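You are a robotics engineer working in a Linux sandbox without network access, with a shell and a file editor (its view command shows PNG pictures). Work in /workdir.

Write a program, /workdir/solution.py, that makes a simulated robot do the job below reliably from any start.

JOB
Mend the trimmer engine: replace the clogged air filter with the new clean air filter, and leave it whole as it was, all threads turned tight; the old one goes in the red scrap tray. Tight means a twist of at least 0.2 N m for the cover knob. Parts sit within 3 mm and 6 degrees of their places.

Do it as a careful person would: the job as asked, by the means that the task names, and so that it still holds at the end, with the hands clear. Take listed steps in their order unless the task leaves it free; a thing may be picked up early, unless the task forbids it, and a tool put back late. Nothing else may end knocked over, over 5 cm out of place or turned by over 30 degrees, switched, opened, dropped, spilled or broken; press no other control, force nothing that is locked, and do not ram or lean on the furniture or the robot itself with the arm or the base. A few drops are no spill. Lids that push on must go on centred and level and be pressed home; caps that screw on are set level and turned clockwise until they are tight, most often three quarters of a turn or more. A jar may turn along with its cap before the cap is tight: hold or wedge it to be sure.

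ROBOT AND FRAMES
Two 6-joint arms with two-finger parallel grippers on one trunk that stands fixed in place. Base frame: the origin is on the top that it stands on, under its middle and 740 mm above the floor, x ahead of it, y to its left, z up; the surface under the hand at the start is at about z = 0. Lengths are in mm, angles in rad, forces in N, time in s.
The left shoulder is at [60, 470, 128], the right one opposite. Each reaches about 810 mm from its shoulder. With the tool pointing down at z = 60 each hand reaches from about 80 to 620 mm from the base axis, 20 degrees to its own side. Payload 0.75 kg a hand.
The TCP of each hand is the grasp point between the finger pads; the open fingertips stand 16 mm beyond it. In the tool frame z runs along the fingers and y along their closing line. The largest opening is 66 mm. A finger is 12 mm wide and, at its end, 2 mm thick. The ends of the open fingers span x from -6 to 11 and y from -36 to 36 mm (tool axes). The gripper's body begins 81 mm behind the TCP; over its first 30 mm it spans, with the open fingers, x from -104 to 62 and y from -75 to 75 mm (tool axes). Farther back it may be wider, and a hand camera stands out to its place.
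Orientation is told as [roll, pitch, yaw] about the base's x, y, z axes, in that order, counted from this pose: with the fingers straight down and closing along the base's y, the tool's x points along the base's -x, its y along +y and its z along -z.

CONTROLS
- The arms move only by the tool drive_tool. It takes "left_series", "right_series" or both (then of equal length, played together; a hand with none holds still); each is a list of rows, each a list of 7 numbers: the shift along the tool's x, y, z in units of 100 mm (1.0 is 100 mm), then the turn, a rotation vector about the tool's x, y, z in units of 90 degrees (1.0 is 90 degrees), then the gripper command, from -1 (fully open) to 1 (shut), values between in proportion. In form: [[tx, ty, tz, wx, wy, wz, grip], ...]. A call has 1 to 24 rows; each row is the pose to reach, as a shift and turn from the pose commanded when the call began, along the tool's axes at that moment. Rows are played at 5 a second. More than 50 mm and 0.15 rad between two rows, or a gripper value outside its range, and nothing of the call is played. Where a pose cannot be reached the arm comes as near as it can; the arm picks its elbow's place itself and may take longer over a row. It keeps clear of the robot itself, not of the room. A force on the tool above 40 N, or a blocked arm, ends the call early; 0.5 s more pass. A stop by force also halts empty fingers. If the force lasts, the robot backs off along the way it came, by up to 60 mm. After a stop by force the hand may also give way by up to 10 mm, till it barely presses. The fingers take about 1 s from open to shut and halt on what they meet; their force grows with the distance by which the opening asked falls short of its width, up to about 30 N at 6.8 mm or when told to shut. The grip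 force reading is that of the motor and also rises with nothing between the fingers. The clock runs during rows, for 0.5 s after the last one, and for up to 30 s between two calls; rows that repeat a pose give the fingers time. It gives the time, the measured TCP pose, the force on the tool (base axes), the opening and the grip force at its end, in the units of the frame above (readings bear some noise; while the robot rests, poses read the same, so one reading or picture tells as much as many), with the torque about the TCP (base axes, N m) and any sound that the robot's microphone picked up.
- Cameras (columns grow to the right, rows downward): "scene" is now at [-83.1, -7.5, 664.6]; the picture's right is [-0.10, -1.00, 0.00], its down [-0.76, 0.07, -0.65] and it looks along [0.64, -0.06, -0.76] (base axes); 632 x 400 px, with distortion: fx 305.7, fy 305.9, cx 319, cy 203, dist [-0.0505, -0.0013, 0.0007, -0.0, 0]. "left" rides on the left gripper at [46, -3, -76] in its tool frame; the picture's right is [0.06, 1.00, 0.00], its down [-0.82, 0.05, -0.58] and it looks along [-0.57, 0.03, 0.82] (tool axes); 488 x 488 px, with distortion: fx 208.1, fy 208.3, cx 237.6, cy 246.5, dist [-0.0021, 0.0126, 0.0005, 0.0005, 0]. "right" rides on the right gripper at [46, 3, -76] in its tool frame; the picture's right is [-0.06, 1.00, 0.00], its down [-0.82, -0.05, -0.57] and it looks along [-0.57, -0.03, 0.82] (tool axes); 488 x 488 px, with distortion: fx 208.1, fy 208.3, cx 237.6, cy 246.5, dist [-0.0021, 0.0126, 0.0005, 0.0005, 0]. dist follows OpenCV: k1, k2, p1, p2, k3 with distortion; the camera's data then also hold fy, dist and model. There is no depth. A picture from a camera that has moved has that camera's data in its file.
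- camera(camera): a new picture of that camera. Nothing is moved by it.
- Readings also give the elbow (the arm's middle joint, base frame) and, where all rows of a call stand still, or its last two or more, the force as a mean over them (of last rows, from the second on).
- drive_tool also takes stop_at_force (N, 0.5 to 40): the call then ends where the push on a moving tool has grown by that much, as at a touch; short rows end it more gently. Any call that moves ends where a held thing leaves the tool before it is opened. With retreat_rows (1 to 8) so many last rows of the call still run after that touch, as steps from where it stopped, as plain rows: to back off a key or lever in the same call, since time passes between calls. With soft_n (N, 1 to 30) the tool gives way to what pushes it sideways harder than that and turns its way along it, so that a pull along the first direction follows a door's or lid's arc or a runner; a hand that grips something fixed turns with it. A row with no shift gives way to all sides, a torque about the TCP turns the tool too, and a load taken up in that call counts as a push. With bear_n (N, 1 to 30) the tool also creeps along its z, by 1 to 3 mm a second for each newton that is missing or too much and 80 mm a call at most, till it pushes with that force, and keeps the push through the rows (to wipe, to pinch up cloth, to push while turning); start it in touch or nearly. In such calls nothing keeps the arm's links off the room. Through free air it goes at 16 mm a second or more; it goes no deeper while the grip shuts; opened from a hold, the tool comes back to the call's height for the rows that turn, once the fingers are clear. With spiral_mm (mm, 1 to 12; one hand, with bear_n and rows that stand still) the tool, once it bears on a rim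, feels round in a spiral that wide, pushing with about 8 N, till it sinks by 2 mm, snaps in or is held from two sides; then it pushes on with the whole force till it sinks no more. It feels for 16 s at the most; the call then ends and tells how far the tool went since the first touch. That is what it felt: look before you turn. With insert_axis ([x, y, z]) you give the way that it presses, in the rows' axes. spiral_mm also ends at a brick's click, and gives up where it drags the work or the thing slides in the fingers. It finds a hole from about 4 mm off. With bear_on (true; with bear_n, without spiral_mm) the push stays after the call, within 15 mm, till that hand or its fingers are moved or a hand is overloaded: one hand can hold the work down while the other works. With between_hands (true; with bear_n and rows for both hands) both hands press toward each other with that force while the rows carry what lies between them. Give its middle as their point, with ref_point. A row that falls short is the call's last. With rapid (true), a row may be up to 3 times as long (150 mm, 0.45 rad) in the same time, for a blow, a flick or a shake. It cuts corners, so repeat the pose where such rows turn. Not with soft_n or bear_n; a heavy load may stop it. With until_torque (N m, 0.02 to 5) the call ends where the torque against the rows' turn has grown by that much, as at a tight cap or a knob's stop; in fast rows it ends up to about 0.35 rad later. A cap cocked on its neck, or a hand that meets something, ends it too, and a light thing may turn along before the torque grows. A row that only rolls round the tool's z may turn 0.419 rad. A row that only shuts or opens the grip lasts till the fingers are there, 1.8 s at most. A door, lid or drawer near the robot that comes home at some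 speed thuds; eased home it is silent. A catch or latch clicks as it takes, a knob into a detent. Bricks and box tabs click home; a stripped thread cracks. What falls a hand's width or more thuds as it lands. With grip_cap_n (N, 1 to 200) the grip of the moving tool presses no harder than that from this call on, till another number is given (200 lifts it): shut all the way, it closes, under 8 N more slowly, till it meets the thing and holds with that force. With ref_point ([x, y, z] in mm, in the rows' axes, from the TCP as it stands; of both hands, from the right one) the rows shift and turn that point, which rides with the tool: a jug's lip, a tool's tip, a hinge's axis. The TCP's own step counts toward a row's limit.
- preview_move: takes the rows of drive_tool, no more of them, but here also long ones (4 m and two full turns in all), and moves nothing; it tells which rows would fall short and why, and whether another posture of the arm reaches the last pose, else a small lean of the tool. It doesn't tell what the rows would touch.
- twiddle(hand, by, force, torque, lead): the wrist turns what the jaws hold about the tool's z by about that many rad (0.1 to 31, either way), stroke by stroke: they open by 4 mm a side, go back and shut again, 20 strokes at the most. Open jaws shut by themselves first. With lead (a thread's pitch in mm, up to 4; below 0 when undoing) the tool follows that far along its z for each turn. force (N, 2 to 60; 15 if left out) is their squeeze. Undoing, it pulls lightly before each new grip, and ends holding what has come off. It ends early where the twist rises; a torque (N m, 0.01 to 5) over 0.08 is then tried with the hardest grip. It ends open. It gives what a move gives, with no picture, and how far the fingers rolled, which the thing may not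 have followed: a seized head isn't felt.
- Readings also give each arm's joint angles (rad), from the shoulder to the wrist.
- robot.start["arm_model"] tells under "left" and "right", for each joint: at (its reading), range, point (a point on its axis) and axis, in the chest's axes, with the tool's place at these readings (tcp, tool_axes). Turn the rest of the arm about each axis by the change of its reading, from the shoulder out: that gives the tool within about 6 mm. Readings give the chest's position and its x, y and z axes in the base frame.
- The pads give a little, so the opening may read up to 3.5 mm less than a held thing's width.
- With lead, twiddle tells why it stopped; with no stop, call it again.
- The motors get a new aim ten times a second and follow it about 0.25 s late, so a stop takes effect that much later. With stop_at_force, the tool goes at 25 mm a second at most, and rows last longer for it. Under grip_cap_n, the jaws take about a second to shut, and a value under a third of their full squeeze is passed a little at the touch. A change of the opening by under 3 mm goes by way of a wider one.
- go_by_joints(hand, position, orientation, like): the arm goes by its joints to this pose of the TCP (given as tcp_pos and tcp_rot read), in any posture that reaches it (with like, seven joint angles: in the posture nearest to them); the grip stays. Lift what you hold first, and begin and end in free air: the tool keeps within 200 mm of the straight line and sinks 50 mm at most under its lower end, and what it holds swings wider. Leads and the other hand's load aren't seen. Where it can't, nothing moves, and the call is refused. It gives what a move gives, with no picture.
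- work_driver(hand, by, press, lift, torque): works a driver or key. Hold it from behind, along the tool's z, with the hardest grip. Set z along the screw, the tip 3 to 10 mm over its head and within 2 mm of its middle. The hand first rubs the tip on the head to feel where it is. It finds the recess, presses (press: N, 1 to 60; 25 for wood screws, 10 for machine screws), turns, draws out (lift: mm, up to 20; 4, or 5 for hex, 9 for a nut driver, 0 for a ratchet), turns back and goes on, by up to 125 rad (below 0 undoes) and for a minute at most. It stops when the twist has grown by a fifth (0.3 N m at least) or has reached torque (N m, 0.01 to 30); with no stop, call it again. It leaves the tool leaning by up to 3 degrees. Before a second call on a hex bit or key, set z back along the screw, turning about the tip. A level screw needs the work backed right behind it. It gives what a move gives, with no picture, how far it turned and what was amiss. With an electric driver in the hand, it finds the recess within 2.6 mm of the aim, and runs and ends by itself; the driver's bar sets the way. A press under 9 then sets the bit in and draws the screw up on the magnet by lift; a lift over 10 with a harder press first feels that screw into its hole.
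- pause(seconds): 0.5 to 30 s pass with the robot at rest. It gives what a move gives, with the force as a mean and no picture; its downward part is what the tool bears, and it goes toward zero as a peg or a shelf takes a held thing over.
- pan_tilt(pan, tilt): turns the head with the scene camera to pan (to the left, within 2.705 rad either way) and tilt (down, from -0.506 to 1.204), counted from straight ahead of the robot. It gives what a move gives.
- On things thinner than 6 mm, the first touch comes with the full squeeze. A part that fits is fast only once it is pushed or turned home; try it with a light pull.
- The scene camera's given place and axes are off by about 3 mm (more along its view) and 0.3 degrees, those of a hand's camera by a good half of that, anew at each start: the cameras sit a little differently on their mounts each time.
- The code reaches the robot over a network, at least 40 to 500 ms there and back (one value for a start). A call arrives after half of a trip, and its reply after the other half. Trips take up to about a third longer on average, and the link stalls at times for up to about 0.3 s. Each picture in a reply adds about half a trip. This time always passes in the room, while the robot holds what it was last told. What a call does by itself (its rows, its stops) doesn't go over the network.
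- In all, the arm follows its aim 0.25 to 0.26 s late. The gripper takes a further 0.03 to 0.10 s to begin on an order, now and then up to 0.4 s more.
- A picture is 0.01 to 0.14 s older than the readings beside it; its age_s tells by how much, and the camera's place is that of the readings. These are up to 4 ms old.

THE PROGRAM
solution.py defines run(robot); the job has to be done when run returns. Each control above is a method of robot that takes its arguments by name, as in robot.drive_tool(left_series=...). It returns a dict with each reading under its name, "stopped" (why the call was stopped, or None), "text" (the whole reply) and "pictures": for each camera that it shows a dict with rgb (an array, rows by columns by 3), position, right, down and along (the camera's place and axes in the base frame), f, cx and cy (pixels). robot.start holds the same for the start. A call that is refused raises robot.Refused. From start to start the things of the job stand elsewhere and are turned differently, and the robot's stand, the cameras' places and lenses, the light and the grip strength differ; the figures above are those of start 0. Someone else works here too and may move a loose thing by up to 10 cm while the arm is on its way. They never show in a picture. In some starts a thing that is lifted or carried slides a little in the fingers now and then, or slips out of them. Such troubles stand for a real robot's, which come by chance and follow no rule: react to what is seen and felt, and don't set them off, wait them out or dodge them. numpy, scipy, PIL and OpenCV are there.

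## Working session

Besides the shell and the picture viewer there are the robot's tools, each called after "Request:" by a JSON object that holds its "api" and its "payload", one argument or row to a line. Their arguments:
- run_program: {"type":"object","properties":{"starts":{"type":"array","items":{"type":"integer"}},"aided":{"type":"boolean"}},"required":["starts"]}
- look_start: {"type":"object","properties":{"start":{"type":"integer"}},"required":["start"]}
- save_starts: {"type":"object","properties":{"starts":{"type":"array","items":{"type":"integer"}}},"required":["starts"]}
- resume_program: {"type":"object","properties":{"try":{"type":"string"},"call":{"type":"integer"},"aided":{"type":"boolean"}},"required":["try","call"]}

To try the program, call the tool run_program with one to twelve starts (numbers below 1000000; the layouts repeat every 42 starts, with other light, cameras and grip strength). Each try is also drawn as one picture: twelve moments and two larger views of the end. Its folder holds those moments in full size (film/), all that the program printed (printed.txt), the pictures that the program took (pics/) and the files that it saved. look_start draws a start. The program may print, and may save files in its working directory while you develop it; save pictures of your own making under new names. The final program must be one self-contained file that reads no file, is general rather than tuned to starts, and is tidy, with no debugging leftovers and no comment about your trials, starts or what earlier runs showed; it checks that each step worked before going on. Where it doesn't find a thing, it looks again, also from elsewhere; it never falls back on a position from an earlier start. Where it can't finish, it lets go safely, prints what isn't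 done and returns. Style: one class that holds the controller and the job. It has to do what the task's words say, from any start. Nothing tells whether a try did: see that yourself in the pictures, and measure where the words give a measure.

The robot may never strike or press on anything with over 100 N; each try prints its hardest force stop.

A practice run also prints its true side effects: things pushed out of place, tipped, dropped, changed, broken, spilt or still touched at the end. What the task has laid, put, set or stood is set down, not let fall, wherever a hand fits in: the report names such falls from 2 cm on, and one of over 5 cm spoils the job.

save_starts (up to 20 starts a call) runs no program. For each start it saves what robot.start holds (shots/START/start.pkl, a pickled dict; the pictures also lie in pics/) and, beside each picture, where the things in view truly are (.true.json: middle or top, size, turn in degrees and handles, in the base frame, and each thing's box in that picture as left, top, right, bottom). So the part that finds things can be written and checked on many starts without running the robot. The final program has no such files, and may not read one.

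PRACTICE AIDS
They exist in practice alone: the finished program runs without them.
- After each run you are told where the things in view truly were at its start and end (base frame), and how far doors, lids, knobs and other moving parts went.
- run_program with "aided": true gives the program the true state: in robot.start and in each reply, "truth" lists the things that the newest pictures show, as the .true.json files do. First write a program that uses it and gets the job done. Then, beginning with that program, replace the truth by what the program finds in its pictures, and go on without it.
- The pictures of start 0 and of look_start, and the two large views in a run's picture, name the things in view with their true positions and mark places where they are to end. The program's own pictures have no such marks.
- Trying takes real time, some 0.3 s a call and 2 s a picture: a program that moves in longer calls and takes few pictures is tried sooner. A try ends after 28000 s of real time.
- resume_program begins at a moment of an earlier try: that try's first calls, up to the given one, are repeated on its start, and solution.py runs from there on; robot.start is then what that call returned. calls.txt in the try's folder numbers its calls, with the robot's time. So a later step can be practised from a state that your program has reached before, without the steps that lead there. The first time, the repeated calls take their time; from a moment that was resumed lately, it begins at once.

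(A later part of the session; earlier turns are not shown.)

```bash
cd /workdir && cat src/c_arm.py
```

```text
# Arms

JOINTS = [0, 1, 3, 4, 5, 6]
STICKING = np.array([2.5, 10.5, 8.8, 4.4, 5.3, 4.2]) / 1000
DOWN = pose(np.diag([-1.0, 1.0, -1.0]))
WRIST, SPAN, REACH, SWIVEL = 200.0, 605.8, 600.0, 2.7
Chain = namedtuple("Chain", "zero points axes tool")


def chain_of(model, chest):
    axes = np.array(model["axis"])[JOINTS]
    tool = pose(Rotation.from_matrix(np.transpose(model["tool_axes"])).as_matrix(), np.add(model["tcp"], chest))
    return Chain(np.array(model["at"])[JOINTS], np.array(model["point"])[JOINTS] + chest,
                 axes / np.linalg.norm(axes, axis=1, keepdims=True), tool)


def forward(chain, angles):
    """The tool's pose at these joint angles, and the twist of each joint in the base frame."""
    frame, points, axes = np.eye(4), [], []
    for point, axis, angle in zip(chain.points, chain.axes, angles - chain.zero):
        points.append(carry(frame, point))
        axes.append(frame[:3, :3] @ axis)
        rotation = turn(angle * axis)
        frame = frame @ pose(rotation, point - rotation @ point)
    return frame @ chain.tool, np.hstack([np.cross(points, axes), axes]).T


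def solve(chain, goal, angles):
    """The joint angles near the given ones that bring the tool to a pose."""
    weights = np.repeat([1.0, 200.0], 3)
    for _ in range(12):
        tool, twists = forward(chain, angles)
        error = weights * twist_of(inverse(tool) @ goal)
        if np.abs(error).max() < 0.01:
            break
        slopes = weights[:, None] * (twist_map(inverse(tool)) @ twists)
        angles = angles + np.linalg.solve(slopes.T @ slopes + 25 * np.eye(6), slopes.T @ error).clip(-0.3, 0.3)
    return angles


def wrist_of(tools, shoulder):
    return tools[..., :3, 3] - WRIST * tools[..., :3, 2] - shoulder


def swivel_of(tools, shoulder):
    """About how far the last joint is turned from the middle of its range."""
    wrist = wrist_of(tools, shoulder)
    return wrapped(heading(tools @ DOWN) - np.arctan2(wrist[..., 1], wrist[..., 0]))


def forearm_of(wrist):
    """The direction from the elbow to a wrist that is given from the shoulder."""
    level = np.linalg.norm(wrist[:, :2], axis=1, keepdims=True)
    slope = np.arctan2(wrist[:, 2:], level) - np.arccos(np.minimum(np.hypot(level, wrist[:, 2:]) / SPAN, 1))
    return np.c_[np.cos(slope) * wrist[:, :2] / level, np.sin(slope)]


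def overbent(tools, shoulder):
    """Which tool poses bend the wrist too far, or too little to steer it."""
    bend = np.arccos(np.sum(forearm_of(wrist_of(tools, shoulder)) * tools[:, :3, 2], 1))
    return (bend > 2.1) | (bend < 0.3)


def within_reach(tools, shoulder, lift):
    """Which tool poses the arm reaches, also when they are raised by lift."""
    lifted = upright(z=lift) @ tools
    return ((np.linalg.norm(wrist_of(lifted, shoulder), axis=1) < REACH) & ~overbent(lifted, shoulder)
            & ~overbent(tools, shoulder) & (np.abs(swivel_of(tools, shoulder)) <= SWIVEL))


def raised(tools, height, shoulder):
    """Tool poses lifted by a height, and drawn in toward the shoulder where they are out of reach."""
    tools = upright(z=height) @ tools
    wrist, out = wrist_of(tools, shoulder), tools[..., :2, 3] - shoulder[:2]
    out /= np.linalg.norm(out, axis=-1, keepdims=True)
    ahead = np.sum(wrist[..., :2] * out, -1)
    excess = ahead - np.sqrt(np.maximum(REACH ** 2 - np.sum(wrist ** 2, -1) + ahead ** 2, 0))
    tools[..., :2, 3] -= np.maximum(excess, 0)[..., None] * out
    return tools


def gaps(points, obstacles):
    """For each set of points, its distance from the nearest of the obstacles: (frame, boxes)."""
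    nearest = np.full(len(points), np.inf)
    for frame, boxes in obstacles:
        local = carry(inverse(frame), points).astype(np.float32)
        for low, high in boxes.astype(np.float32):
            outside = np.maximum(np.maximum(low - local, local - high), 0)
            nearest = np.minimum(nearest, np.einsum("ijk,ijk->ij", outside, outside).min(1))
    return np.sqrt(nearest)


def clearance(tools, shoulder, obstacles, body=HAND):
    """How far the hand and the forearm keep from the obstacles at each of the tool's poses."""
    wrist = wrist_of(tools, shoulder)
    forearm = shoulder + wrist[:, None] - np.arange(0, 301, 30)[:, None] * forearm_of(wrist)[:, None]
    hand = body @ tools[:, :3, :3].transpose(0, 2, 1) + tools[:, None, :3, 3]
    return np.minimum(gaps(hand, obstacles), gaps(forearm, obstacles) - 40)


def straight(start, goal, step, angle=0.1):
    """Poses along the straight way from start to goal, without start."""
    twist = twist_of(inverse(start) @ goal)
    count = int(max(np.linalg.norm(twist[:3]) / step, np.linalg.norm(twist[3:]) / angle)) + 1
    return [start @ nudge(twist * (i + 1) / count) for i in range(count)]


def route(start, goal, shoulder, cruise, erect):
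    """Poses that rise from start to a cruising height, swing round the shoulder and sink to goal.

    With erect, the tool swings without its lean.
    """
    corners, tools = [], []
    for tool, floor, lean in ((start, 0, 1), (start, cruise, 1 - erect), (goal, cruise, 1 - erect), (goal, 0, 1)):
        (x, y), level = tool[:2, 3] - shoulder[:2], tool @ DOWN
        tilt = lean * twist_of(upright(yaw=-heading(level)) @ level)[3:5]
        bearing = np.arctan2(y, x)
        corners.append(np.r_[bearing, np.hypot(x, y), max(tool[2, 3], floor),
                             bearing + wrapped(heading(level) - bearing), tilt])
    for a, b in zip(corners, corners[1:]):
        length = np.linalg.norm((b - a)[:3] * (max(a[1], b[1]), 1, 1))
        count = int(np.ceil(max(length / 30, np.linalg.norm((b - a)[3:]) / 0.12)))
        for bearing, radius, height, yaw, roll, pitch in np.linspace(a, b, count + 1)[1:]:
            x, y = shoulder[:2] + radius * np.array([np.cos(bearing), np.sin(bearing)])
            tools.append(upright(x, y, height, yaw) @ pose(turn((roll, pitch, 0))) @ DOWN)
    return raised(np.array(tools or [goal]), 0, shoulder)


def grasp(part, lean=0.0):
    """The tool's pose in a part's frame when it grips it, leaning about the line on which the fingers close."""
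    over = pose(turn(lean * EX), (0, 0, part.hold - 12 + 5 * abs(lean))) @ upright(z=12, yaw=np.pi / 2)
    return over @ DOWN


def bulk_of(part):
    return np.array([((-part.half[0], -part.half[1], -part.height), (*part.half, 0))], float)
```

```bash
cd /workdir && sed -n 1,380p src/d_job.py
```

```text
# The job

SIDES = ("left", "right")
SLOTS = {"left": slice(0, 9), "right": slice(9, 18),
         **{name: slice(18 + 4 * i, 22 + 4 * i) for i, name in enumerate(["engine", "tray", *PARTS])}}
LEANS = (0.0, 0.2, -0.2, 0.35, -0.35, 0.5, -0.5)
LOOKOUTS = (("right", (380, -60)), ("left", (380, 120)), ("left", (330, 330)), ("right", (330, -280)),
            ("left", (140, 150)), ("right", (140, -150)))
OPEN = 66.0
TRAY_FLOOR = 4.0


class Mechanic:
    """Drives the robot through the job.

    The state holds each arm's joint offsets and shift, and the place and yaw of each thing that
    stands on the table. A part's owner is the table, the engine, a hand, or None while it is
    lost; within holds its pose in the engine's or the tool's frame. A step that fails raises
    RuntimeError.
    """

    def __init__(self, robot):
        self.robot, self.readings = robot, robot.start
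        self.chain = {side: chain_of(robot.start["arm_model"][side], robot.start["chest position"]) for side in SIDES}
        self.shoulder = {side: self.chain[side].points[1] for side in SIDES}
        self.angles = {side: self.read_angles(side) for side in SIDES}
        self.slack = {side: np.zeros(6) for side in SIDES}
        self.opening = {side: OPEN for side in SIDES}
        self.resting = {side: False for side in SIDES}
        self.mount, self.scenery = {}, []
        self.state = np.zeros(42)
        self.spread = variances(*2 * [0.02, 0.02, 0.02, 0.06, 0.05, 0.06, 2, 2, 2], *24 * [1])
        self.owner = {"knob": "engine", "cover": "engine", "old": "engine", "new": None}
        self.within = {name: upright(z=part.seat) for name, part in PARTS.items()}

    # Where things are

    def read_angles(self, side):
        tool = pose(Rotation.from_euler("xyz", self.readings[side + "_tcp_rot"]).as_matrix(),
                    self.readings[side + "_tcp_pos"]) @ DOWN
        return solve(self.chain[side], tool, np.array(self.readings[side + "_joint angles"])[JOINTS])

    def frame(self, name):
        """The best estimate of the pose of a tool or a thing."""
        if self.owner.get(name) in ("engine", *SIDES):
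            return self.frame(self.owner[name]) @ self.within[name]
        values = self.state[SLOTS[name]]
        if name in SIDES:
            return upright(*values[6:]) @ forward(self.chain[name], self.angles[name] + values[:6])[0]
        return upright(*values)

    def suppose(self, name, frame, level=6.0, height=1.5, yaw=0.05):
        """Starts the estimate of a thing that stands on the table afresh."""
        slot = SLOTS[name]
        self.state[slot] = *frame[:3, 3], heading(frame)
        self.spread[slot] = self.spread[:, slot] = 0
        self.spread[slot, slot] = variances(level, level, height, yaw)
        if name in PARTS:
            self.owner[name] = "table"

    def doubt(self, name, level, yaw):
        """Allows for a thing having been shifted."""
        self.spread[SLOTS[name], SLOTS[name]] += variances(level, level, 0, yaw)

    def hand_over(self, name, owner):
        self.within[name] = inverse(self.frame(owner)) @ self.frame(name)
        self.owner[name] = owner

    def held(self, side):
        return next((name for name in PARTS if self.owner[name] == side), None)

    def engine_model(self):
        """The engine with the parts that are on it; only the cover lends it edges."""
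        stack = [name for name in PARTS if self.owner[name] == "engine"]
        shapes = [Shape(PARTS[name].shape.edges[:None if name == "cover" else 0], PARTS[name].shape.solids)
                  for name in stack]
        return assembly([ENGINE, *shapes], [np.eye(4), *[self.within[name] for name in stack]])

    def obstacles(self, *without):
        things = [(np.eye(4), ROBOT_BULK), *self.scenery]
        things += [(self.frame(name), bulk) for name, bulk in (("engine", ENGINE_BULK), ("tray", TRAY_BULK))
                   if name not in without]
        return things + [(self.frame(name), bulk_of(part)) for name, part in PARTS.items()
                         if self.owner[name] in ("table", "engine") and not {name, self.owner[name]} & set(without)]

    # Moving

    def call(self, control, **arguments):
        reply = getattr(self.robot, control)(**arguments)
        if "left_tcp_pos" in reply:
            self.readings = reply
            for side in SIDES:
                angles = self.read_angles(side)
                change, joints = angles - self.angles[side], np.arange(6) + SLOTS[side].start
                self.spread[joints, joints] += 0.003 ** 2 * np.minimum(np.abs(change), 1.5)
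                self.angles[side], self.slack[side] = angles, self.slack[side] - change
        return reply

    def play(self, side, twists, loaded=False, **options):
        """Plays twists from the commanded pose, and tells whether the call was stopped.

        The slack is how far each joint's command leads its reading. Unless the hand is loaded,
        that is no more than the joint's friction makes it.
        """
        grip = 1 - 2 * self.opening[side] / OPEN
        rows = [[float(value) for value in (*twist[:3] / 100, *twist[3:] / (np.pi / 2), grip)] for twist in twists]
        stopped = self.call("drive_tool", **{side + "_series": rows}, **options)["stopped"]
        if stopped:
            self.slack[side] = np.zeros(6)
        elif not loaded:
            self.slack[side] = self.slack[side].clip(-1.2 * STICKING, 1.2 * STICKING)
        name = self.held(side)
        if name and self.opening[side] == 0 and not self.grips(side, name):
            self.lose(name)
            raise RuntimeError(f"the {PARTS[name].label} has left the fingers")
        return bool(stopped)

    def drive(self, side, tools, **options):
        """Takes the tool through poses, leading each joint by its friction; tells whether it was stopped."""
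        chain, (offsets, shift) = self.chain[side], np.split(self.state[SLOTS[side]], [6])
        angles = anchor = self.angles[side]
        slack, path = self.slack[side], [(forward(chain, angles + self.slack[side])[0], None)]
        for tool in tools:
            angles = solve(chain, upright(*-shift) @ tool, angles + offsets) - offsets
            way = np.sign(angles - anchor) * (np.abs(angles - anchor) > 0.0007)
            anchor = np.where(way != 0, angles, anchor)
            slack = np.where((way != 0) & (way * slack < 0.5 * STICKING), 0.8 * way * STICKING, slack)
            path += [(step, angles + slack) for step in straight(path[-1][0], forward(chain, angles + slack)[0], 45, 0.14)]
        self.resting[side] = False
        for first in range(0, len(path) - 1, 20):
            (start, _), *rows = path[first:first + 21]
            self.slack[side] = rows[-1][1] - self.angles[side]
            if self.play(side, [twist_of(inverse(start) @ step) for step, _ in rows], **options):
                return True
        return False

    def move(self, side, goal, step=20.0, **options):
        return self.drive(side, straight(self.frame(side), goal, step), **options)

    def rise(self, side, height, step=10.0, **options):
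        return self.move(side, raised(self.frame(side), height, self.shoulder[side]), step, **options)

    def swing(self, side, goal):
        """Goes to a pose in free air, by the route that keeps best clear of things."""
        name, body, shoulder = self.held(side), HAND, self.shoulder[side]
        if name:
            body = np.vstack([body, carry(self.within[name], lattice(*bulk_of(PARTS[name])[0]))])
        obstacles = self.obstacles() if self.scenery else []
        routes = [route(self.frame(side), goal, shoulder, cruise, erect)
                  for cruise in (0, 90, 140, 200, 250, 280) for erect in (0, 1)]
        costs = [np.sum(20 + np.maximum(40 - clearance(tools, shoulder, obstacles, body), 0) ** 2
                        + 300 * overbent(tools, shoulder)) for tools in routes]
        if self.drive(side, routes[np.argmin(costs)]):
            raise RuntimeError(f"the {side} arm was stopped on its way")

    def rest(self, side):
        if not self.resting[side]:
            self.swing(side, upright(260, 0.9 * self.shoulder[side][1], 310) @ DOWN)
            self.resting[side] = True

    def travel(self, side, goal):
        """Swings to a pose once the other arm is out of the way."""
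        self.rest(SIDES[1 - SIDES.index(side)])
        self.swing(side, goal)

    def fingers(self, side, opening, squeeze=None):
        self.opening[side] = min(opening, OPEN)
        self.play(side, [np.zeros(6)], loaded=opening == 0, **({"grip_cap_n": squeeze} if squeeze else {}))

    def grips(self, side, name):
        return abs(self.readings[side + "_width"] - PARTS[name].width) < 5

    def lose(self, name):
        self.suppose(name, self.frame(name))
        self.owner[name] = None

    # Seeing

    def calibrate(self, side):
        """Finds how a hand's camera sits, from the fingers in its pictures."""
        fits = []
        for reply in (self.robot.start, None):
            readings = reply or self.readings
            picture = (reply or self.call("camera", camera=side))["pictures"][side]
            tool = pose(Rotation.from_euler("xyz", readings[side + "_tcp_rot"]).as_matrix(), readings[side + "_tcp_pos"])
            prior = inverse(camera_pose(picture)) @ tool @ DOWN
            fits += [fit_edges(picture, fingers_shape(readings[side + "_width"]), prior,
                               variances(3, 3, 3, 0.003, 0.003, 0.003), None, np.r_[depth * prior[2, :3], 0, 0, 0],
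                               (4, 3, 2, 1.3, 0.8)) for depth in range(-6, 7, 3)]
        self.mount[side] = inverse(max(fits, key=lambda fit: fit.support).frame)

    def snap(self, side):
        """A picture from a hand's camera, with the mask of its fingers."""
        picture = self.call("camera", camera=side)["pictures"][side]
        return picture, finger_mask(picture, self.mount[side], self.readings[side + "_width"])

    def expect(self, side, name):
        """A standing thing's pose in a hand's camera, how that moves with the state, and its spread."""
        tool, thing = self.frame(side), self.frame(name)
        twists = forward(self.chain[side], self.angles[side] + self.state[SLOTS[side]][:6])[1]
        slopes = np.zeros((6, len(self.state)))
        slopes[:, SLOTS[side]] = -twist_map(inverse(thing)) @ np.c_[twists, np.eye(6)[:, :3]]
        slopes[:, SLOTS[name]] = np.c_[np.vstack([thing[:3, :3].T, np.zeros((3, 3))]), np.eye(6)[5]]
        shake = twist_map(inverse(thing) @ tool)
        noise = shake @ variances(0.3, 0.3, 0.3, 0.002, 0.002, 0.002) @ shake.T
        noise += variances(0.15, 0.15, 0.15, *{"engine": 3 * [0.001], "knob": (0.02, 0.02, 0.1)}.get(name, 3 * [0.008]))
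        return inverse(tool @ self.mount[side]) @ thing, slopes, slopes @ self.spread @ slopes.T + noise

    def observe(self, side, name, picture, mask):
        """Corrects the state by a standing thing in a hand's picture, and tells whether it was there."""
        prior, _, spread = self.expect(side, name)
        if name in PARTS:
            fit = match(picture, PARTS[name], prior, spread, mask)
        else:
            fit = track(picture, self.engine_model() if name == "engine" else TRAY, prior, spread, mask)
        self.trace(side, name, picture, mask, prior, spread, fit)
        if fit.support < (0.55 if name in PARTS else 0.45) or fit.count < 35 or strain(prior, fit.frame, spread) > 60:
            return False
        before = self.state.copy()
        for _ in range(3):
            prior, slopes, spread = self.expect(side, name)
            stiffness = np.linalg.inv(spread)
            gain = self.spread @ slopes.T @ stiffness
            self.state = before + gain @ (twist_of(inverse(prior) @ fit.frame) + slopes @ (self.state - before))
        self.spread -= gain @ (spread - np.linalg.inv(fit.information + stiffness)) @ gain.T
        self.spread = (self.spread + self.spread.T) / 2
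        return True

    def inspect(self, side, name, picture, mask, spread):
        """Measures how a part sits in the hand or on the engine, and tells whether it was there."""
        camera = self.frame(side) @ self.mount[side]
        prior = inverse(camera) @ self.frame(name)
        fit = match(picture, PARTS[name], prior, spread, mask)
        self.trace(side, name, picture, mask, prior, spread, fit)
        if fit.support < 0.5 or fit.count < 20:
            return False
        self.within[name] = inverse(self.frame(self.owner[name])) @ camera @ fit.frame
        return True

    def trace(self, *_):
        pass

    def look(self, side, *names):
        """Looks at what the hand holds, the engine and the named things; gives those that were seen."""
        picture, mask = self.snap(side)
        seen, held = set(), self.held(side)
        if held:
            if any(self.inspect(side, held, picture, mask, variances(*3 * [size], *3 * [size / 30])) for size in (1.5, 5)):
                seen.add(held)
            mask = mask | shadow(picture, inverse(self.mount[side]) @ self.within[held], bulk_of(PARTS[held]), 1.5)
        for name in dict.fromkeys(("engine", *names)):
            if self.owner.get(name) == "engine":
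                if "engine" in seen and self.inspect(side, name, picture, mask, variances(1, 1, 3, 0.03, 0.03, 0.08)):
                    seen.add(name)
            elif self.observe(side, name, picture, mask):
                seen.add(name)
        return seen

    def overview(self, pan=0.0, tilt=1.0):
        """A picture of the table with the arms out of the way, and the camera's pose."""
        for side in SIDES:
            self.rest(side)
            if side not in self.mount:
                self.calibrate(side)
        self.call("pan_tilt", pan=pan, tilt=tilt)
        picture = self.call("camera", camera="scene")["pictures"]["scene"]
        return picture, camera_pose(picture)

    def survey(self):
        """Finds the engine, the trays and the leaflet."""
        for pan, tilt in ((0, 1.0), (0.25, 1.15), (-0.25, 0.9)):
            picture, camera = self.overview(pan, tilt)
            model = self.engine_model()
            engines = spot_fits(picture, camera, Shape(model.edges[::2], model.solids), (280, 0, SEAT), (200, 280),
                                np.arange(36) * np.pi / 18)
            mask = shadow(picture, engines[0].frame, model.solids, 3)
            trays = [fit for fit in spot_fits(picture, camera, TRAY, (300, 0, 0), (220, 480), np.arange(12) * np.pi / 24,
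                                              mask, 10) if fit.support > 0.55]
            tints = [tint(picture, fit.frame, (60, 60), mask) for fit in trays]
            red = [fit for fit, shares in zip(trays, tints) if shares[0] > 0.39 and shares[0] > 1.25 * shares[1]]
            if engines[0].support > 0.6 and red:
                break
        else:
            raise RuntimeError("the engine or the red tray isn't to be seen")
        for name, fit, height in (("engine", engines[0], SEAT), ("tray", red[0], 0)):
            frame = camera @ fit.frame
            self.suppose(name, upright(*frame[:2, 3], height, heading(frame)), height=1.0)
        blue = [fit for fit, shares in zip(trays, tints) if shares[2] > shares[0]]
        leaflets = spot_fits(picture, camera, LEAFLET, (450, 0, 0), (150, 500), np.radians(np.arange(-125, -54, 5)), mask)
        self.scenery = [(camera @ fits[0].frame, bulk) for fits, bulk in ((leaflets, LEAFLET_BULK), (blue, TRAY_BULK)) if fits]

    def known_mask(self, picture, camera, *without):
        """A mask of the pixels that known things cover, other than the trays."""
        shadows = [shadow(picture, inverse(camera) @ frame, bulk) for frame, bulk in self.obstacles(*without)
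                   if bulk is not TRAY_BULK]
        return np.max(shadows, 0)

    def floor(self, frame):
        """The height of what lies under a place: a tray's floor or the table."""
        inside = [np.abs((inverse(tray) @ frame)[:2, 3]).max() < 66 for tray, bulk in self.obstacles() if bulk is TRAY_BULK]
        return TRAY_FLOOR * any(inside)

    def visit(self, name, frame):
        """Looks closely at a place where a part may lie, and tells whether it does."""
        part = PARTS[name]
        frame = upright(*frame[:2, 3], self.floor(frame) + part.height, heading(frame))
        side = self.nearest(frame[:3, 3])
        self.travel(side, self.lookout(side, frame[:3, 3], 130))
        self.suppose(name, frame, 8, 1.5, 0.15)
        if name not in self.look(side, name):
            self.owner[name] = None
        return self.owner[name] is not None

    def nearest(self, point):
        return min(SIDES, key=lambda side: np.linalg.norm(point - self.shoulder[side]))

    def lookout(self, side, point, height):
        """A pose of the tool, at least so high and clear of things, from which its camera sees a point."""
        shoulder = self.shoulder[side]
        bearing = np.arctan2(*(point - shoulder)[1::-1])
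        tool = upright(*point[:2], 0, bearing) @ upright(x=-20) @ DOWN
        tools = np.array([raised(tool, z, shoulder) for z in np.linspace(height, 280, 6)])
        return tools[np.argmax(np.minimum(clearance(tools, shoulder, self.obstacles()), 50))]

    def view(self, side, point, height):
        """A picture of the table round a point from a hand's camera, that camera's pose, and the fingers' mask."""
        self.travel(side, self.lookout(side, np.r_[point, 0], height))
        picture, mask = self.snap(side)
        self.observe(side, "engine", picture, mask)
        return picture, self.frame(side) @ self.mount[side], mask

    def search(self, name):
        """Looks for a part: where it was last, then all over the table from above and from each hand."""
        part, last = PARTS[name], self.frame(name)
        views = [lambda: (*self.overview(), 0)] + [lambda side=side, point=point: self.view(side, point, 260)
                                                   for side, point in LOOKOUTS]
        if last[2, 3] > 0:
            views.insert(0, lambda: self.view(self.nearest(last[:3, 3]), last[:2, 3], 200))
        for view in views:
            picture, camera, mask = view()
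            mask = mask | self.known_mask(picture, camera)
            if name == "new":
                places = filter_places(picture, camera, mask)
            else:
                yaws = heading(last) + (np.arange(-9, 9) * np.pi / 18 if name != "knob" else np.zeros(1))
                model = FAR_FILTER if name == "old" else part.shape
                places = [(fit.support, camera @ fit.frame)
                          for fit in spot_fits(picture, camera, model, (300, 0, part.height), (260, 440), yaws, mask)]
            print("   places", [(round(score, 2), frame[:2, 3].round()) for score, frame in places[:4]])
            if any(score > 0.5 and self.visit(name, frame) for score, frame in places[:2]):
                return
        raise RuntimeError(f"the {part.label} isn't to be seen")

    # Planning

    def rooms(self, name, ways, frames):
        """For each way to hold a part and each pose of it, how well the hand fits there; below 0 it doesn't."""
        obstacles = [(frame, bulk) for frame, bulk in self.obstacles(name) if bulk is not TRAY_BULK]
        body, lift, heights = HAND, 40, (0, 60, 120, 170, 220)
        if np.linalg.norm((inverse(self.frame("engine")) @ frames[0])[:2, 3]) < 10:
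            body, lift, heights = PALM, STUD + PARTS[name].height - PARTS[name].seat + 8, (0, 60)
        scores = np.full((len(ways), len(frames)), -1.0)
        for row, (side, hold) in zip(scores, ways):
            tools, shoulder = frames @ hold, self.shoulder[side]
            index = np.flatnonzero(within_reach(tools, shoulder, lift))
            row[index] = 40
            for height in heights:
                if len(index):
                    room = clearance(raised(tools[index], height, shoulder), shoulder, obstacles, body)
                    row[index] = np.minimum(row[index], room - 4)
                    index = index[row[index] > 0]
            row *= (1 - 1.4 * np.hypot(*hold[:2, 2])) * (1 - 0.02 * swivel_of(tools, shoulder) ** 2)
        return scores

    def free_spots(self, name, near):
        """Poses of a part on the bare table, at those places of a grid that pass a test."""
        part = PARTS[name]
        points = lattice((70, -370, 5), (490, 370, 5), 20)
```

```bash
cd /workdir && sed -n 380,740p src/d_job.py
```

```text
        points = lattice((70, -370, 5), (490, 370, 5), 20)
        points = points[near(points)]
        points = points[gaps(points[:, None], self.obstacles(name)) > max(np.hypot(*part.half), 40) + 12]
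        return np.array([upright(x, y, part.height, yaw) for x, y, _ in points for yaw in np.arange(16) * np.pi / 8])

    def ranges(self, points):
        return np.array([np.linalg.norm(points[:, :2] - self.shoulder[side][:2], axis=1) for side in SIDES])

    def ways(self, name, sides=SIDES, leans=LEANS):
        part = PARTS[name]
        return [(side, upright(yaw=yaw) @ grasp(part, lean)) for lean in leans for side in sides
                for yaw in np.arange(0, 6.28, min(part.period, np.pi))]

    def best_ways(self, name, frames):
        """The best few ways to hold a part at one of these poses, and how well each fits."""
        ways = self.ways(name)
        scores = self.rooms(name, ways, frames).max(1)
        best = np.argsort(-scores)[:min(6, np.sum(scores > 0))]
        return [ways[i] for i in best], scores[best, None]

    def plan(self, name, goals, merit=1.0):
        """How to take a part on toward one of the goals: the hand, its hold, where to, and whether that is a goal.

        Where no hand has good room at both ends, the part goes by a stopover on the table.
        """
        if self.owner[name] in SIDES:
            ways, here = [(self.owner[name], inverse(self.within[name]))], np.array([[40.0]])
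        else:
            ways, here = self.best_ways(name, self.frame(name)[None])
        if not ways:
            raise RuntimeError(f"no hand can get at the {PARTS[name].label}")
        targets, scores = goals, np.minimum(here, self.rooms(name, ways, goals)) * merit
        if scores.max() < 8:
            spots = self.free_spots(name, lambda points: self.ranges(points).max(0) < 660)
            first = np.minimum(here, self.rooms(name, ways, spots))
            spots, first = spots[first.max(0) > 0], first[:, first.max(0) > 0]
            onward, there = self.best_ways(name, goals)
            if len(spots) and onward:
                both = np.minimum(first, np.minimum(there, self.rooms(name, onward, spots)).max(0)) + first / 100
                if both.max() > max(1.5 * scores.max(), 0.5):
                    targets, scores = spots, both
        if scores.max() <= 0:
            raise RuntimeError(f"there is no way to carry the {PARTS[name].label}")
        way, target = np.unravel_index(scores.argmax(), scores.shape)
        return *ways[way], targets[target], targets is goals

    # Handling

    def miss(self, side, goal, point=(0, 0, 12)):
        """How far a point of the tool is from where it would be at a goal: sideways, upward, and in turn."""
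        tool = self.frame(side)
        error = carry(tool, point) - carry(goal, point)
        return np.hypot(*error[:2]), error[2], np.linalg.norm(twist_of(inverse(goal) @ tool)[3:])

    def home_in(self, side, name, hold, height, tolerance):
        """Brings the open hand to a height over its hold on a part, by sight."""
        guide = "engine" if self.owner[name] == "engine" else name
        for _ in range(6):
            self.move(side, raised(self.frame(name) @ hold, height, self.shoulder[side]))
            if guide not in self.look(side, guide):
                self.lost_sight(guide)
            level, up, angle = self.miss(side, raised(self.frame(name) @ hold, height, self.shoulder[side]))
            if level < tolerance and abs(up) < 2 * tolerance and angle < 0.02 * tolerance:
                return
        if level > 2 * tolerance:
            raise RuntimeError(f"the hand doesn't come to rest over the {PARTS[name].label}")

    def lost_sight(self, name):
        if name in PARTS:
            self.owner[name] = None
        raise RuntimeError(f"the {PARTS[name].label if name in PARTS else name} isn't where it was")

    def reach_for(self, side, name, hold):
        """Brings the open fingers round a part."""
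        part, guide = PARTS[name], "engine" if self.owner[name] == "engine" else name
        self.opening[side] = OPEN
        self.travel(side, raised(self.frame(name) @ hold, 75, self.shoulder[side]))
        self.doubt(guide, 2, 0.02)
        if guide not in self.look(side, guide):
            self.lost_sight(guide)
        self.opening[side] = min(part.width + 18, OPEN)
        self.home_in(side, name, hold, 26, 1.8)
        self.move(side, self.frame(name) @ hold, 5, stop_at_force=20)
        level, up, _ = self.miss(side, self.frame(name) @ hold)
        if level > 1.5 or abs(up) > 1.5:
            self.home_in(side, name, hold, 0, 1.2)

    def close_on(self, side, name):
        self.fingers(side, 0, PARTS[name].squeeze)
        if not self.grips(side, name):
            self.fingers(side, OPEN)
            self.rise(side, 40)
            self.doubt("engine" if self.owner[name] == "engine" else name, 8, 0.2)
            raise RuntimeError(f"the fingers didn't close on the {PARTS[name].label}")

    def lift_off(self, side, name):
        """Lifts a gripped part clear of the table or the stud."""
        part, height = PARTS[name], 35
        if self.owner[name] == "engine":
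            height = SEAT + STUD + 7 + part.height - self.frame(name)[2, 3]
            self.doubt("engine", 0.5, 0.005)
        self.hand_over(name, side)
        self.rise(side, height, 5)
        if name not in self.look(side):
            raise RuntimeError(f"the {part.label} sits oddly in the fingers")

    def let_go(self, side, name, owner):
        """Opens the fingers on a part that is borne, and draws back from it."""
        if owner == "engine":
            self.hand_over(name, "engine")
        else:
            self.suppose(name, self.frame(name), 3, 3, 0.05)
        self.fingers(side, PARTS[name].width + 18)
        self.rise(side, 32 - PARTS[name].hold)

    def set_down(self, name, spot):
        """Lowers the held part on to a spot till it is borne, lets go and sees that it stands there."""
        side = self.owner[name]
        self.travel(side, raised(spot @ inverse(self.within[name]), 35, self.shoulder[side]))
        self.look(side)
        goal = spot @ inverse(self.within[name])
        self.move(side, upright(z=14) @ goal, 6)
        for depth in (10, 16, 22):
            if self.move(side, upright(z=-depth) @ goal, 2, stop_at_force=7) and self.miss(side, goal)[1] < 9:
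                break
        if self.miss(side, goal)[1] > 9:
            self.rise(side, 30)
            raise RuntimeError(f"something is in the way of the {PARTS[name].label}")
        self.let_go(side, name, "table")
        self.suppose(name, upright(*self.frame(name)[:2, 3], spot[2, 3], heading(self.frame(name))), 3, 2, 0.08)
        if name not in self.look(side, name):
            self.lost_sight(name)

    def fetch(self, name, goals, merit=1.0):
        """Gets a part into a hand that can take it to one of the goals, and gives that goal."""
        for _ in range(3):
            if self.owner[name] is None:
                self.search(name)
            side, hold, target, final = self.plan(name, goals, merit)
            if self.owner[name] != side:
                self.reach_for(side, name, hold)
                self.close_on(side, name)
                self.lift_off(side, name)
            if final:
                return target
            self.set_down(name, target)
        raise RuntimeError(f"the {PARTS[name].label} doesn't get to a hand that can place it")

    def lay_aside(self, name):
        """Sets a part down near the engine, outside the strip that both arms reach."""
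        if self.owner[name] != "table":
            stud = self.frame("engine")[:2, 3]
            spots = self.free_spots(name, lambda points: (self.ranges(points).max(0) > 730) & (self.ranges(points).min(0) > 220)
                                    & (np.linalg.norm(points[:, :2] - stud, axis=1) < 330) & (points[:, 0] > 140))
            self.set_down(name, self.fetch(name, spots, 1 - np.linalg.norm(spots[:, :2, 3] - stud, axis=1) / 1000))

    def scrap(self):
        """Sets the clogged filter down in the red tray."""
        places = [upright(z=TRAY_FLOOR + PARTS["old"].height, yaw=step * np.pi / 4) for step in range(8)]
        place = inverse(self.frame("tray")) @ self.fetch("old", self.frame("tray") @ np.array(places))
        side = self.owner["old"]
        self.travel(side, raised(self.frame("tray") @ place @ inverse(self.within["old"]), 130, self.shoulder[side]))
        self.doubt("tray", 3, 0.03)
        if "tray" not in self.look(side, "tray"):
            self.lost_sight("tray")
        self.set_down("old", self.frame("tray") @ place)
        if np.abs((inverse(self.frame("tray")) @ self.frame("old"))[:2, 3]).max() > 25:
            raise RuntimeError("the clogged filter isn't in the middle of the tray")

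    def thread_on(self, name, yaw, rest):
        """Lowers the held part over the stud till it is borne, no more than rest over its seat."""
        side, part = self.owner[name], PARTS[name]
        shoulder, seat = self.shoulder[side], upright(z=part.seat, yaw=yaw)
        clear = STUD + part.height - part.seat

        def goal(height, aside=(0, 0)):
            return self.frame("engine") @ upright(*aside, height) @ seat @ inverse(self.within[name])

        def state():
            if not {"engine", name} <= self.look(side):
                raise RuntimeError(f"the engine or the {part.label} isn't to be seen")
            mouth = carry(inverse(self.frame("engine")) @ self.frame(name), (0, 0, STUD - part.seat - part.entry))
            return mouth[:2], mouth[2] - STUD + part.entry

        self.travel(side, raised(goal(0), clear + 22, shoulder))
        self.doubt("engine", 1, 0.01)
        state()
        for aside in ((0, 0), (0, 0), (1.2, 0), (-1.2, 0), (0, 1.2), (0, -1.2)):
            if self.frame(name)[2, 3] - part.height > SEAT + STUD + 8:
                self.move(side, raised(goal(0), clear + 8, shoulder), 6)
                state()
            for height in (7, 5, 4, 3, 2.5, 2, 2):
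                self.move(side, goal(part.entry + height, aside), 4)
                offset, _ = state()
                if np.linalg.norm(offset - aside) < 0.6:
                    break
            if part.entry > rest + 10:
                self.move(side, goal(part.entry - 8, aside), 1.5, stop_at_force=12)
                if state()[1] < part.entry - 3:
                    aside = (0, 0)
                else:
                    self.rise(side, 8)
                    continue
            heights = [np.inf, np.inf]
            while len(heights) < 4 or heights[-1] < heights[-3] - 2:
                self.move(side, goal(-5 + (rest > 5) * 6, aside), 2.5, stop_at_force=12)
                self.doubt("engine", 0.3, 0.003)
                heights.append(state()[1])
                if heights[-1] < rest:
                    return
            self.move(side, goal(part.entry + 8), 5)
        raise RuntimeError(f"the {part.label} doesn't go on to the stud")

    def fit(self, name):
        """Puts the filter or the cover on the engine and sees that it is seated."""
        part = PARTS[name]
        seats = np.array([upright(z=part.seat, yaw=yaw) for yaw in np.arange(0, 6.28, part.period)])
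        seat = inverse(self.frame("engine")) @ self.fetch(name, self.frame("engine") @ seats)
        side = self.owner[name]
        self.thread_on(name, heading(seat), 2.0)
        self.let_go(side, name, "engine")
        seen = self.look(side, name)
        error = twist_of(inverse(seat) @ self.within[name])
        if name not in seen or np.linalg.norm(error[:3]) > 2.5 or np.linalg.norm(error[3:]) > 0.07:
            raise RuntimeError(f"the {part.label} isn't seated")

    # The knob

    def stroke(self):
        """The hand for the knob, its lean, and the yaws on the engine between which it can turn."""
        engine, part = self.frame("engine"), PARTS["knob"]
        for lean, side in product(LEANS, SIDES):
            shoulder = self.shoulder[side]
            middle = np.arctan2(*(engine[:3, 3] - shoulder)[1::-1]) - heading(engine) - np.pi / 2
            yaws = middle + np.linspace(-SWIVEL, SWIVEL, 55)
            tools = np.array([engine @ upright(z=part.seat, yaw=yaw) @ grasp(part, lean) for yaw in yaws])
            free = within_reach(tools, shoulder, 20) & (clearance(tools, shoulder, self.obstacles(), PALM) > 3)
            run = max(np.split(np.arange(55), np.flatnonzero(~free)), key=len)[1:]
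            if len(run) > 17:
                return side, lean, yaws[run[0]], yaws[run[-1]]
        raise RuntimeError("no hand can turn the knob")

    def spin(self, side, angle, step=0.4, **options):
        """Turns the hand about the stud, counterclockwise from above, and tells whether it was stopped."""
        tool, engine = self.frame(side), self.frame("engine")
        if tool[2, 2] < -0.99:
            count = int(abs(angle) / step) + 1
            self.slack[side][5] += angle * -np.sign(self.chain[side].axes[5] @ self.chain[side].tool[:3, 2])
            return self.play(side, [np.r_[np.zeros(5), -angle * (i + 1) / count] for i in range(count)], **options)
        count = int(abs(angle) / min(step, 0.12)) + 1
        return self.drive(side, [engine @ upright(yaw=angle * (i + 1) / count) @ inverse(engine) @ tool
                                 for i in range(count)], **options)

    def knob_is_loose(self, side):
        """Pulls lightly on the gripped knob, and tells whether it follows."""
        start = self.frame(side)
        for height in (3.5, 7):
            self.move(side, upright(z=height) @ start, 2, loaded=True)
            if self.frame(side)[2, 3] - start[2, 3] < 0.45 * height:
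                return False
        return True

    def centre_on_knob(self, side, lean, yaw):
        """Sets the open fingers round the knob again, and gives its height over its seat."""
        part = PARTS["knob"]
        self.doubt("engine", 0.7, 0.007)
        self.look(side, "knob")
        self.within["knob"] = upright(z=self.within["knob"][2, 3])
        hold = upright(yaw=yaw) @ grasp(part, lean)
        level, up, angle = self.miss(side, self.frame("knob") @ hold)
        if level > 1.2 or abs(up) > 1.5 or angle > 0.04:
            self.move(side, self.frame("knob") @ hold, 5)
        return self.within["knob"][2, 3] - part.seat

    def undo_knob(self):
        if self.owner["knob"] != "engine":
            return
        side, lean, low, high = self.stroke()
        part = PARTS["knob"]
        self.reach_for(side, "knob", upright(yaw=low) @ grasp(part, lean))
        for _ in range(int(80 / (high - low))):
            self.centre_on_knob(side, lean, low)
            self.close_on(side, "knob")
            self.spin(side, high - low)
            bottom = self.frame(side)
            if self.knob_is_loose(side):
                self.within["knob"] = inverse(self.frame("engine")) @ self.frame(side) @ inverse(grasp(part, lean))
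                return self.lift_off(side, "knob")
            self.fingers(side, part.width + 18)
            self.spin(side, low - high)
        raise RuntimeError("the knob doesn't come off")

    def start_knob(self):
        """Sets the knob on the stud and turns it till the thread holds it."""
        side, lean, low, high = self.stroke()
        part = PARTS["knob"]
        goals = self.frame("engine") @ np.array([upright(z=part.seat, yaw=step * np.pi / 8) for step in range(16)])
        self.fetch("knob", goals)
        side = self.owner["knob"]
        hold = inverse(self.within["knob"])
        self.thread_on("knob", high + heading(grasp(part) @ DOWN) - heading(hold @ DOWN), 9.5)
        self.spin(side, low - high, until_torque=0.2)
        if self.knob_is_loose(side):
            self.rise(side, 10)
            raise RuntimeError("the knob's thread hasn't caught")
        self.owner["knob"], self.within["knob"] = "engine", upright(z=part.seat + 6)
        self.fingers(side, part.width + 18)

    def tighten_knob(self):
        raise RuntimeError("not written")

    # The whole job

    def take_stock(self):
        self.survey()
        self.search("new")

    def recover(self):
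        """Gets the hands clear after a step has failed."""
        for side in SIDES:
            if not self.resting[side]:
                if not self.held(side):
                    self.fingers(side, OPEN)
                self.rise(side, 40)

    def steps(self):
        return [("find the things", self.take_stock),
                ("undo the knob", self.undo_knob),
                ("lay the knob aside", lambda: self.lay_aside("knob")),
                ("lay the cover aside", lambda: self.lay_aside("cover")),
                ("put the clogged filter in the red tray", self.scrap),
                ("fit the clean filter", lambda: self.fit("new")),
                ("fit the cover", lambda: self.fit("cover")),
                ("start the knob on its thread", self.start_knob),
                ("tighten the knob", self.tighten_knob)]

    def mend(self):
        steps = self.steps()
        for index, (title, step) in enumerate(steps):
            for _ in range(3):
                try:
                    step()
                    break
                except (RuntimeError, self.robot.Refused) as trouble:
                    print(f"Trouble at '{title}': {trouble}")
                    self.recover()
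            else:
                print("Not done: " + "; ".join(title for title, _ in steps[index:]))
                break
        for side in SIDES:
            self.rest(side)


def run(robot):
    Mechanic(robot).mend()
```

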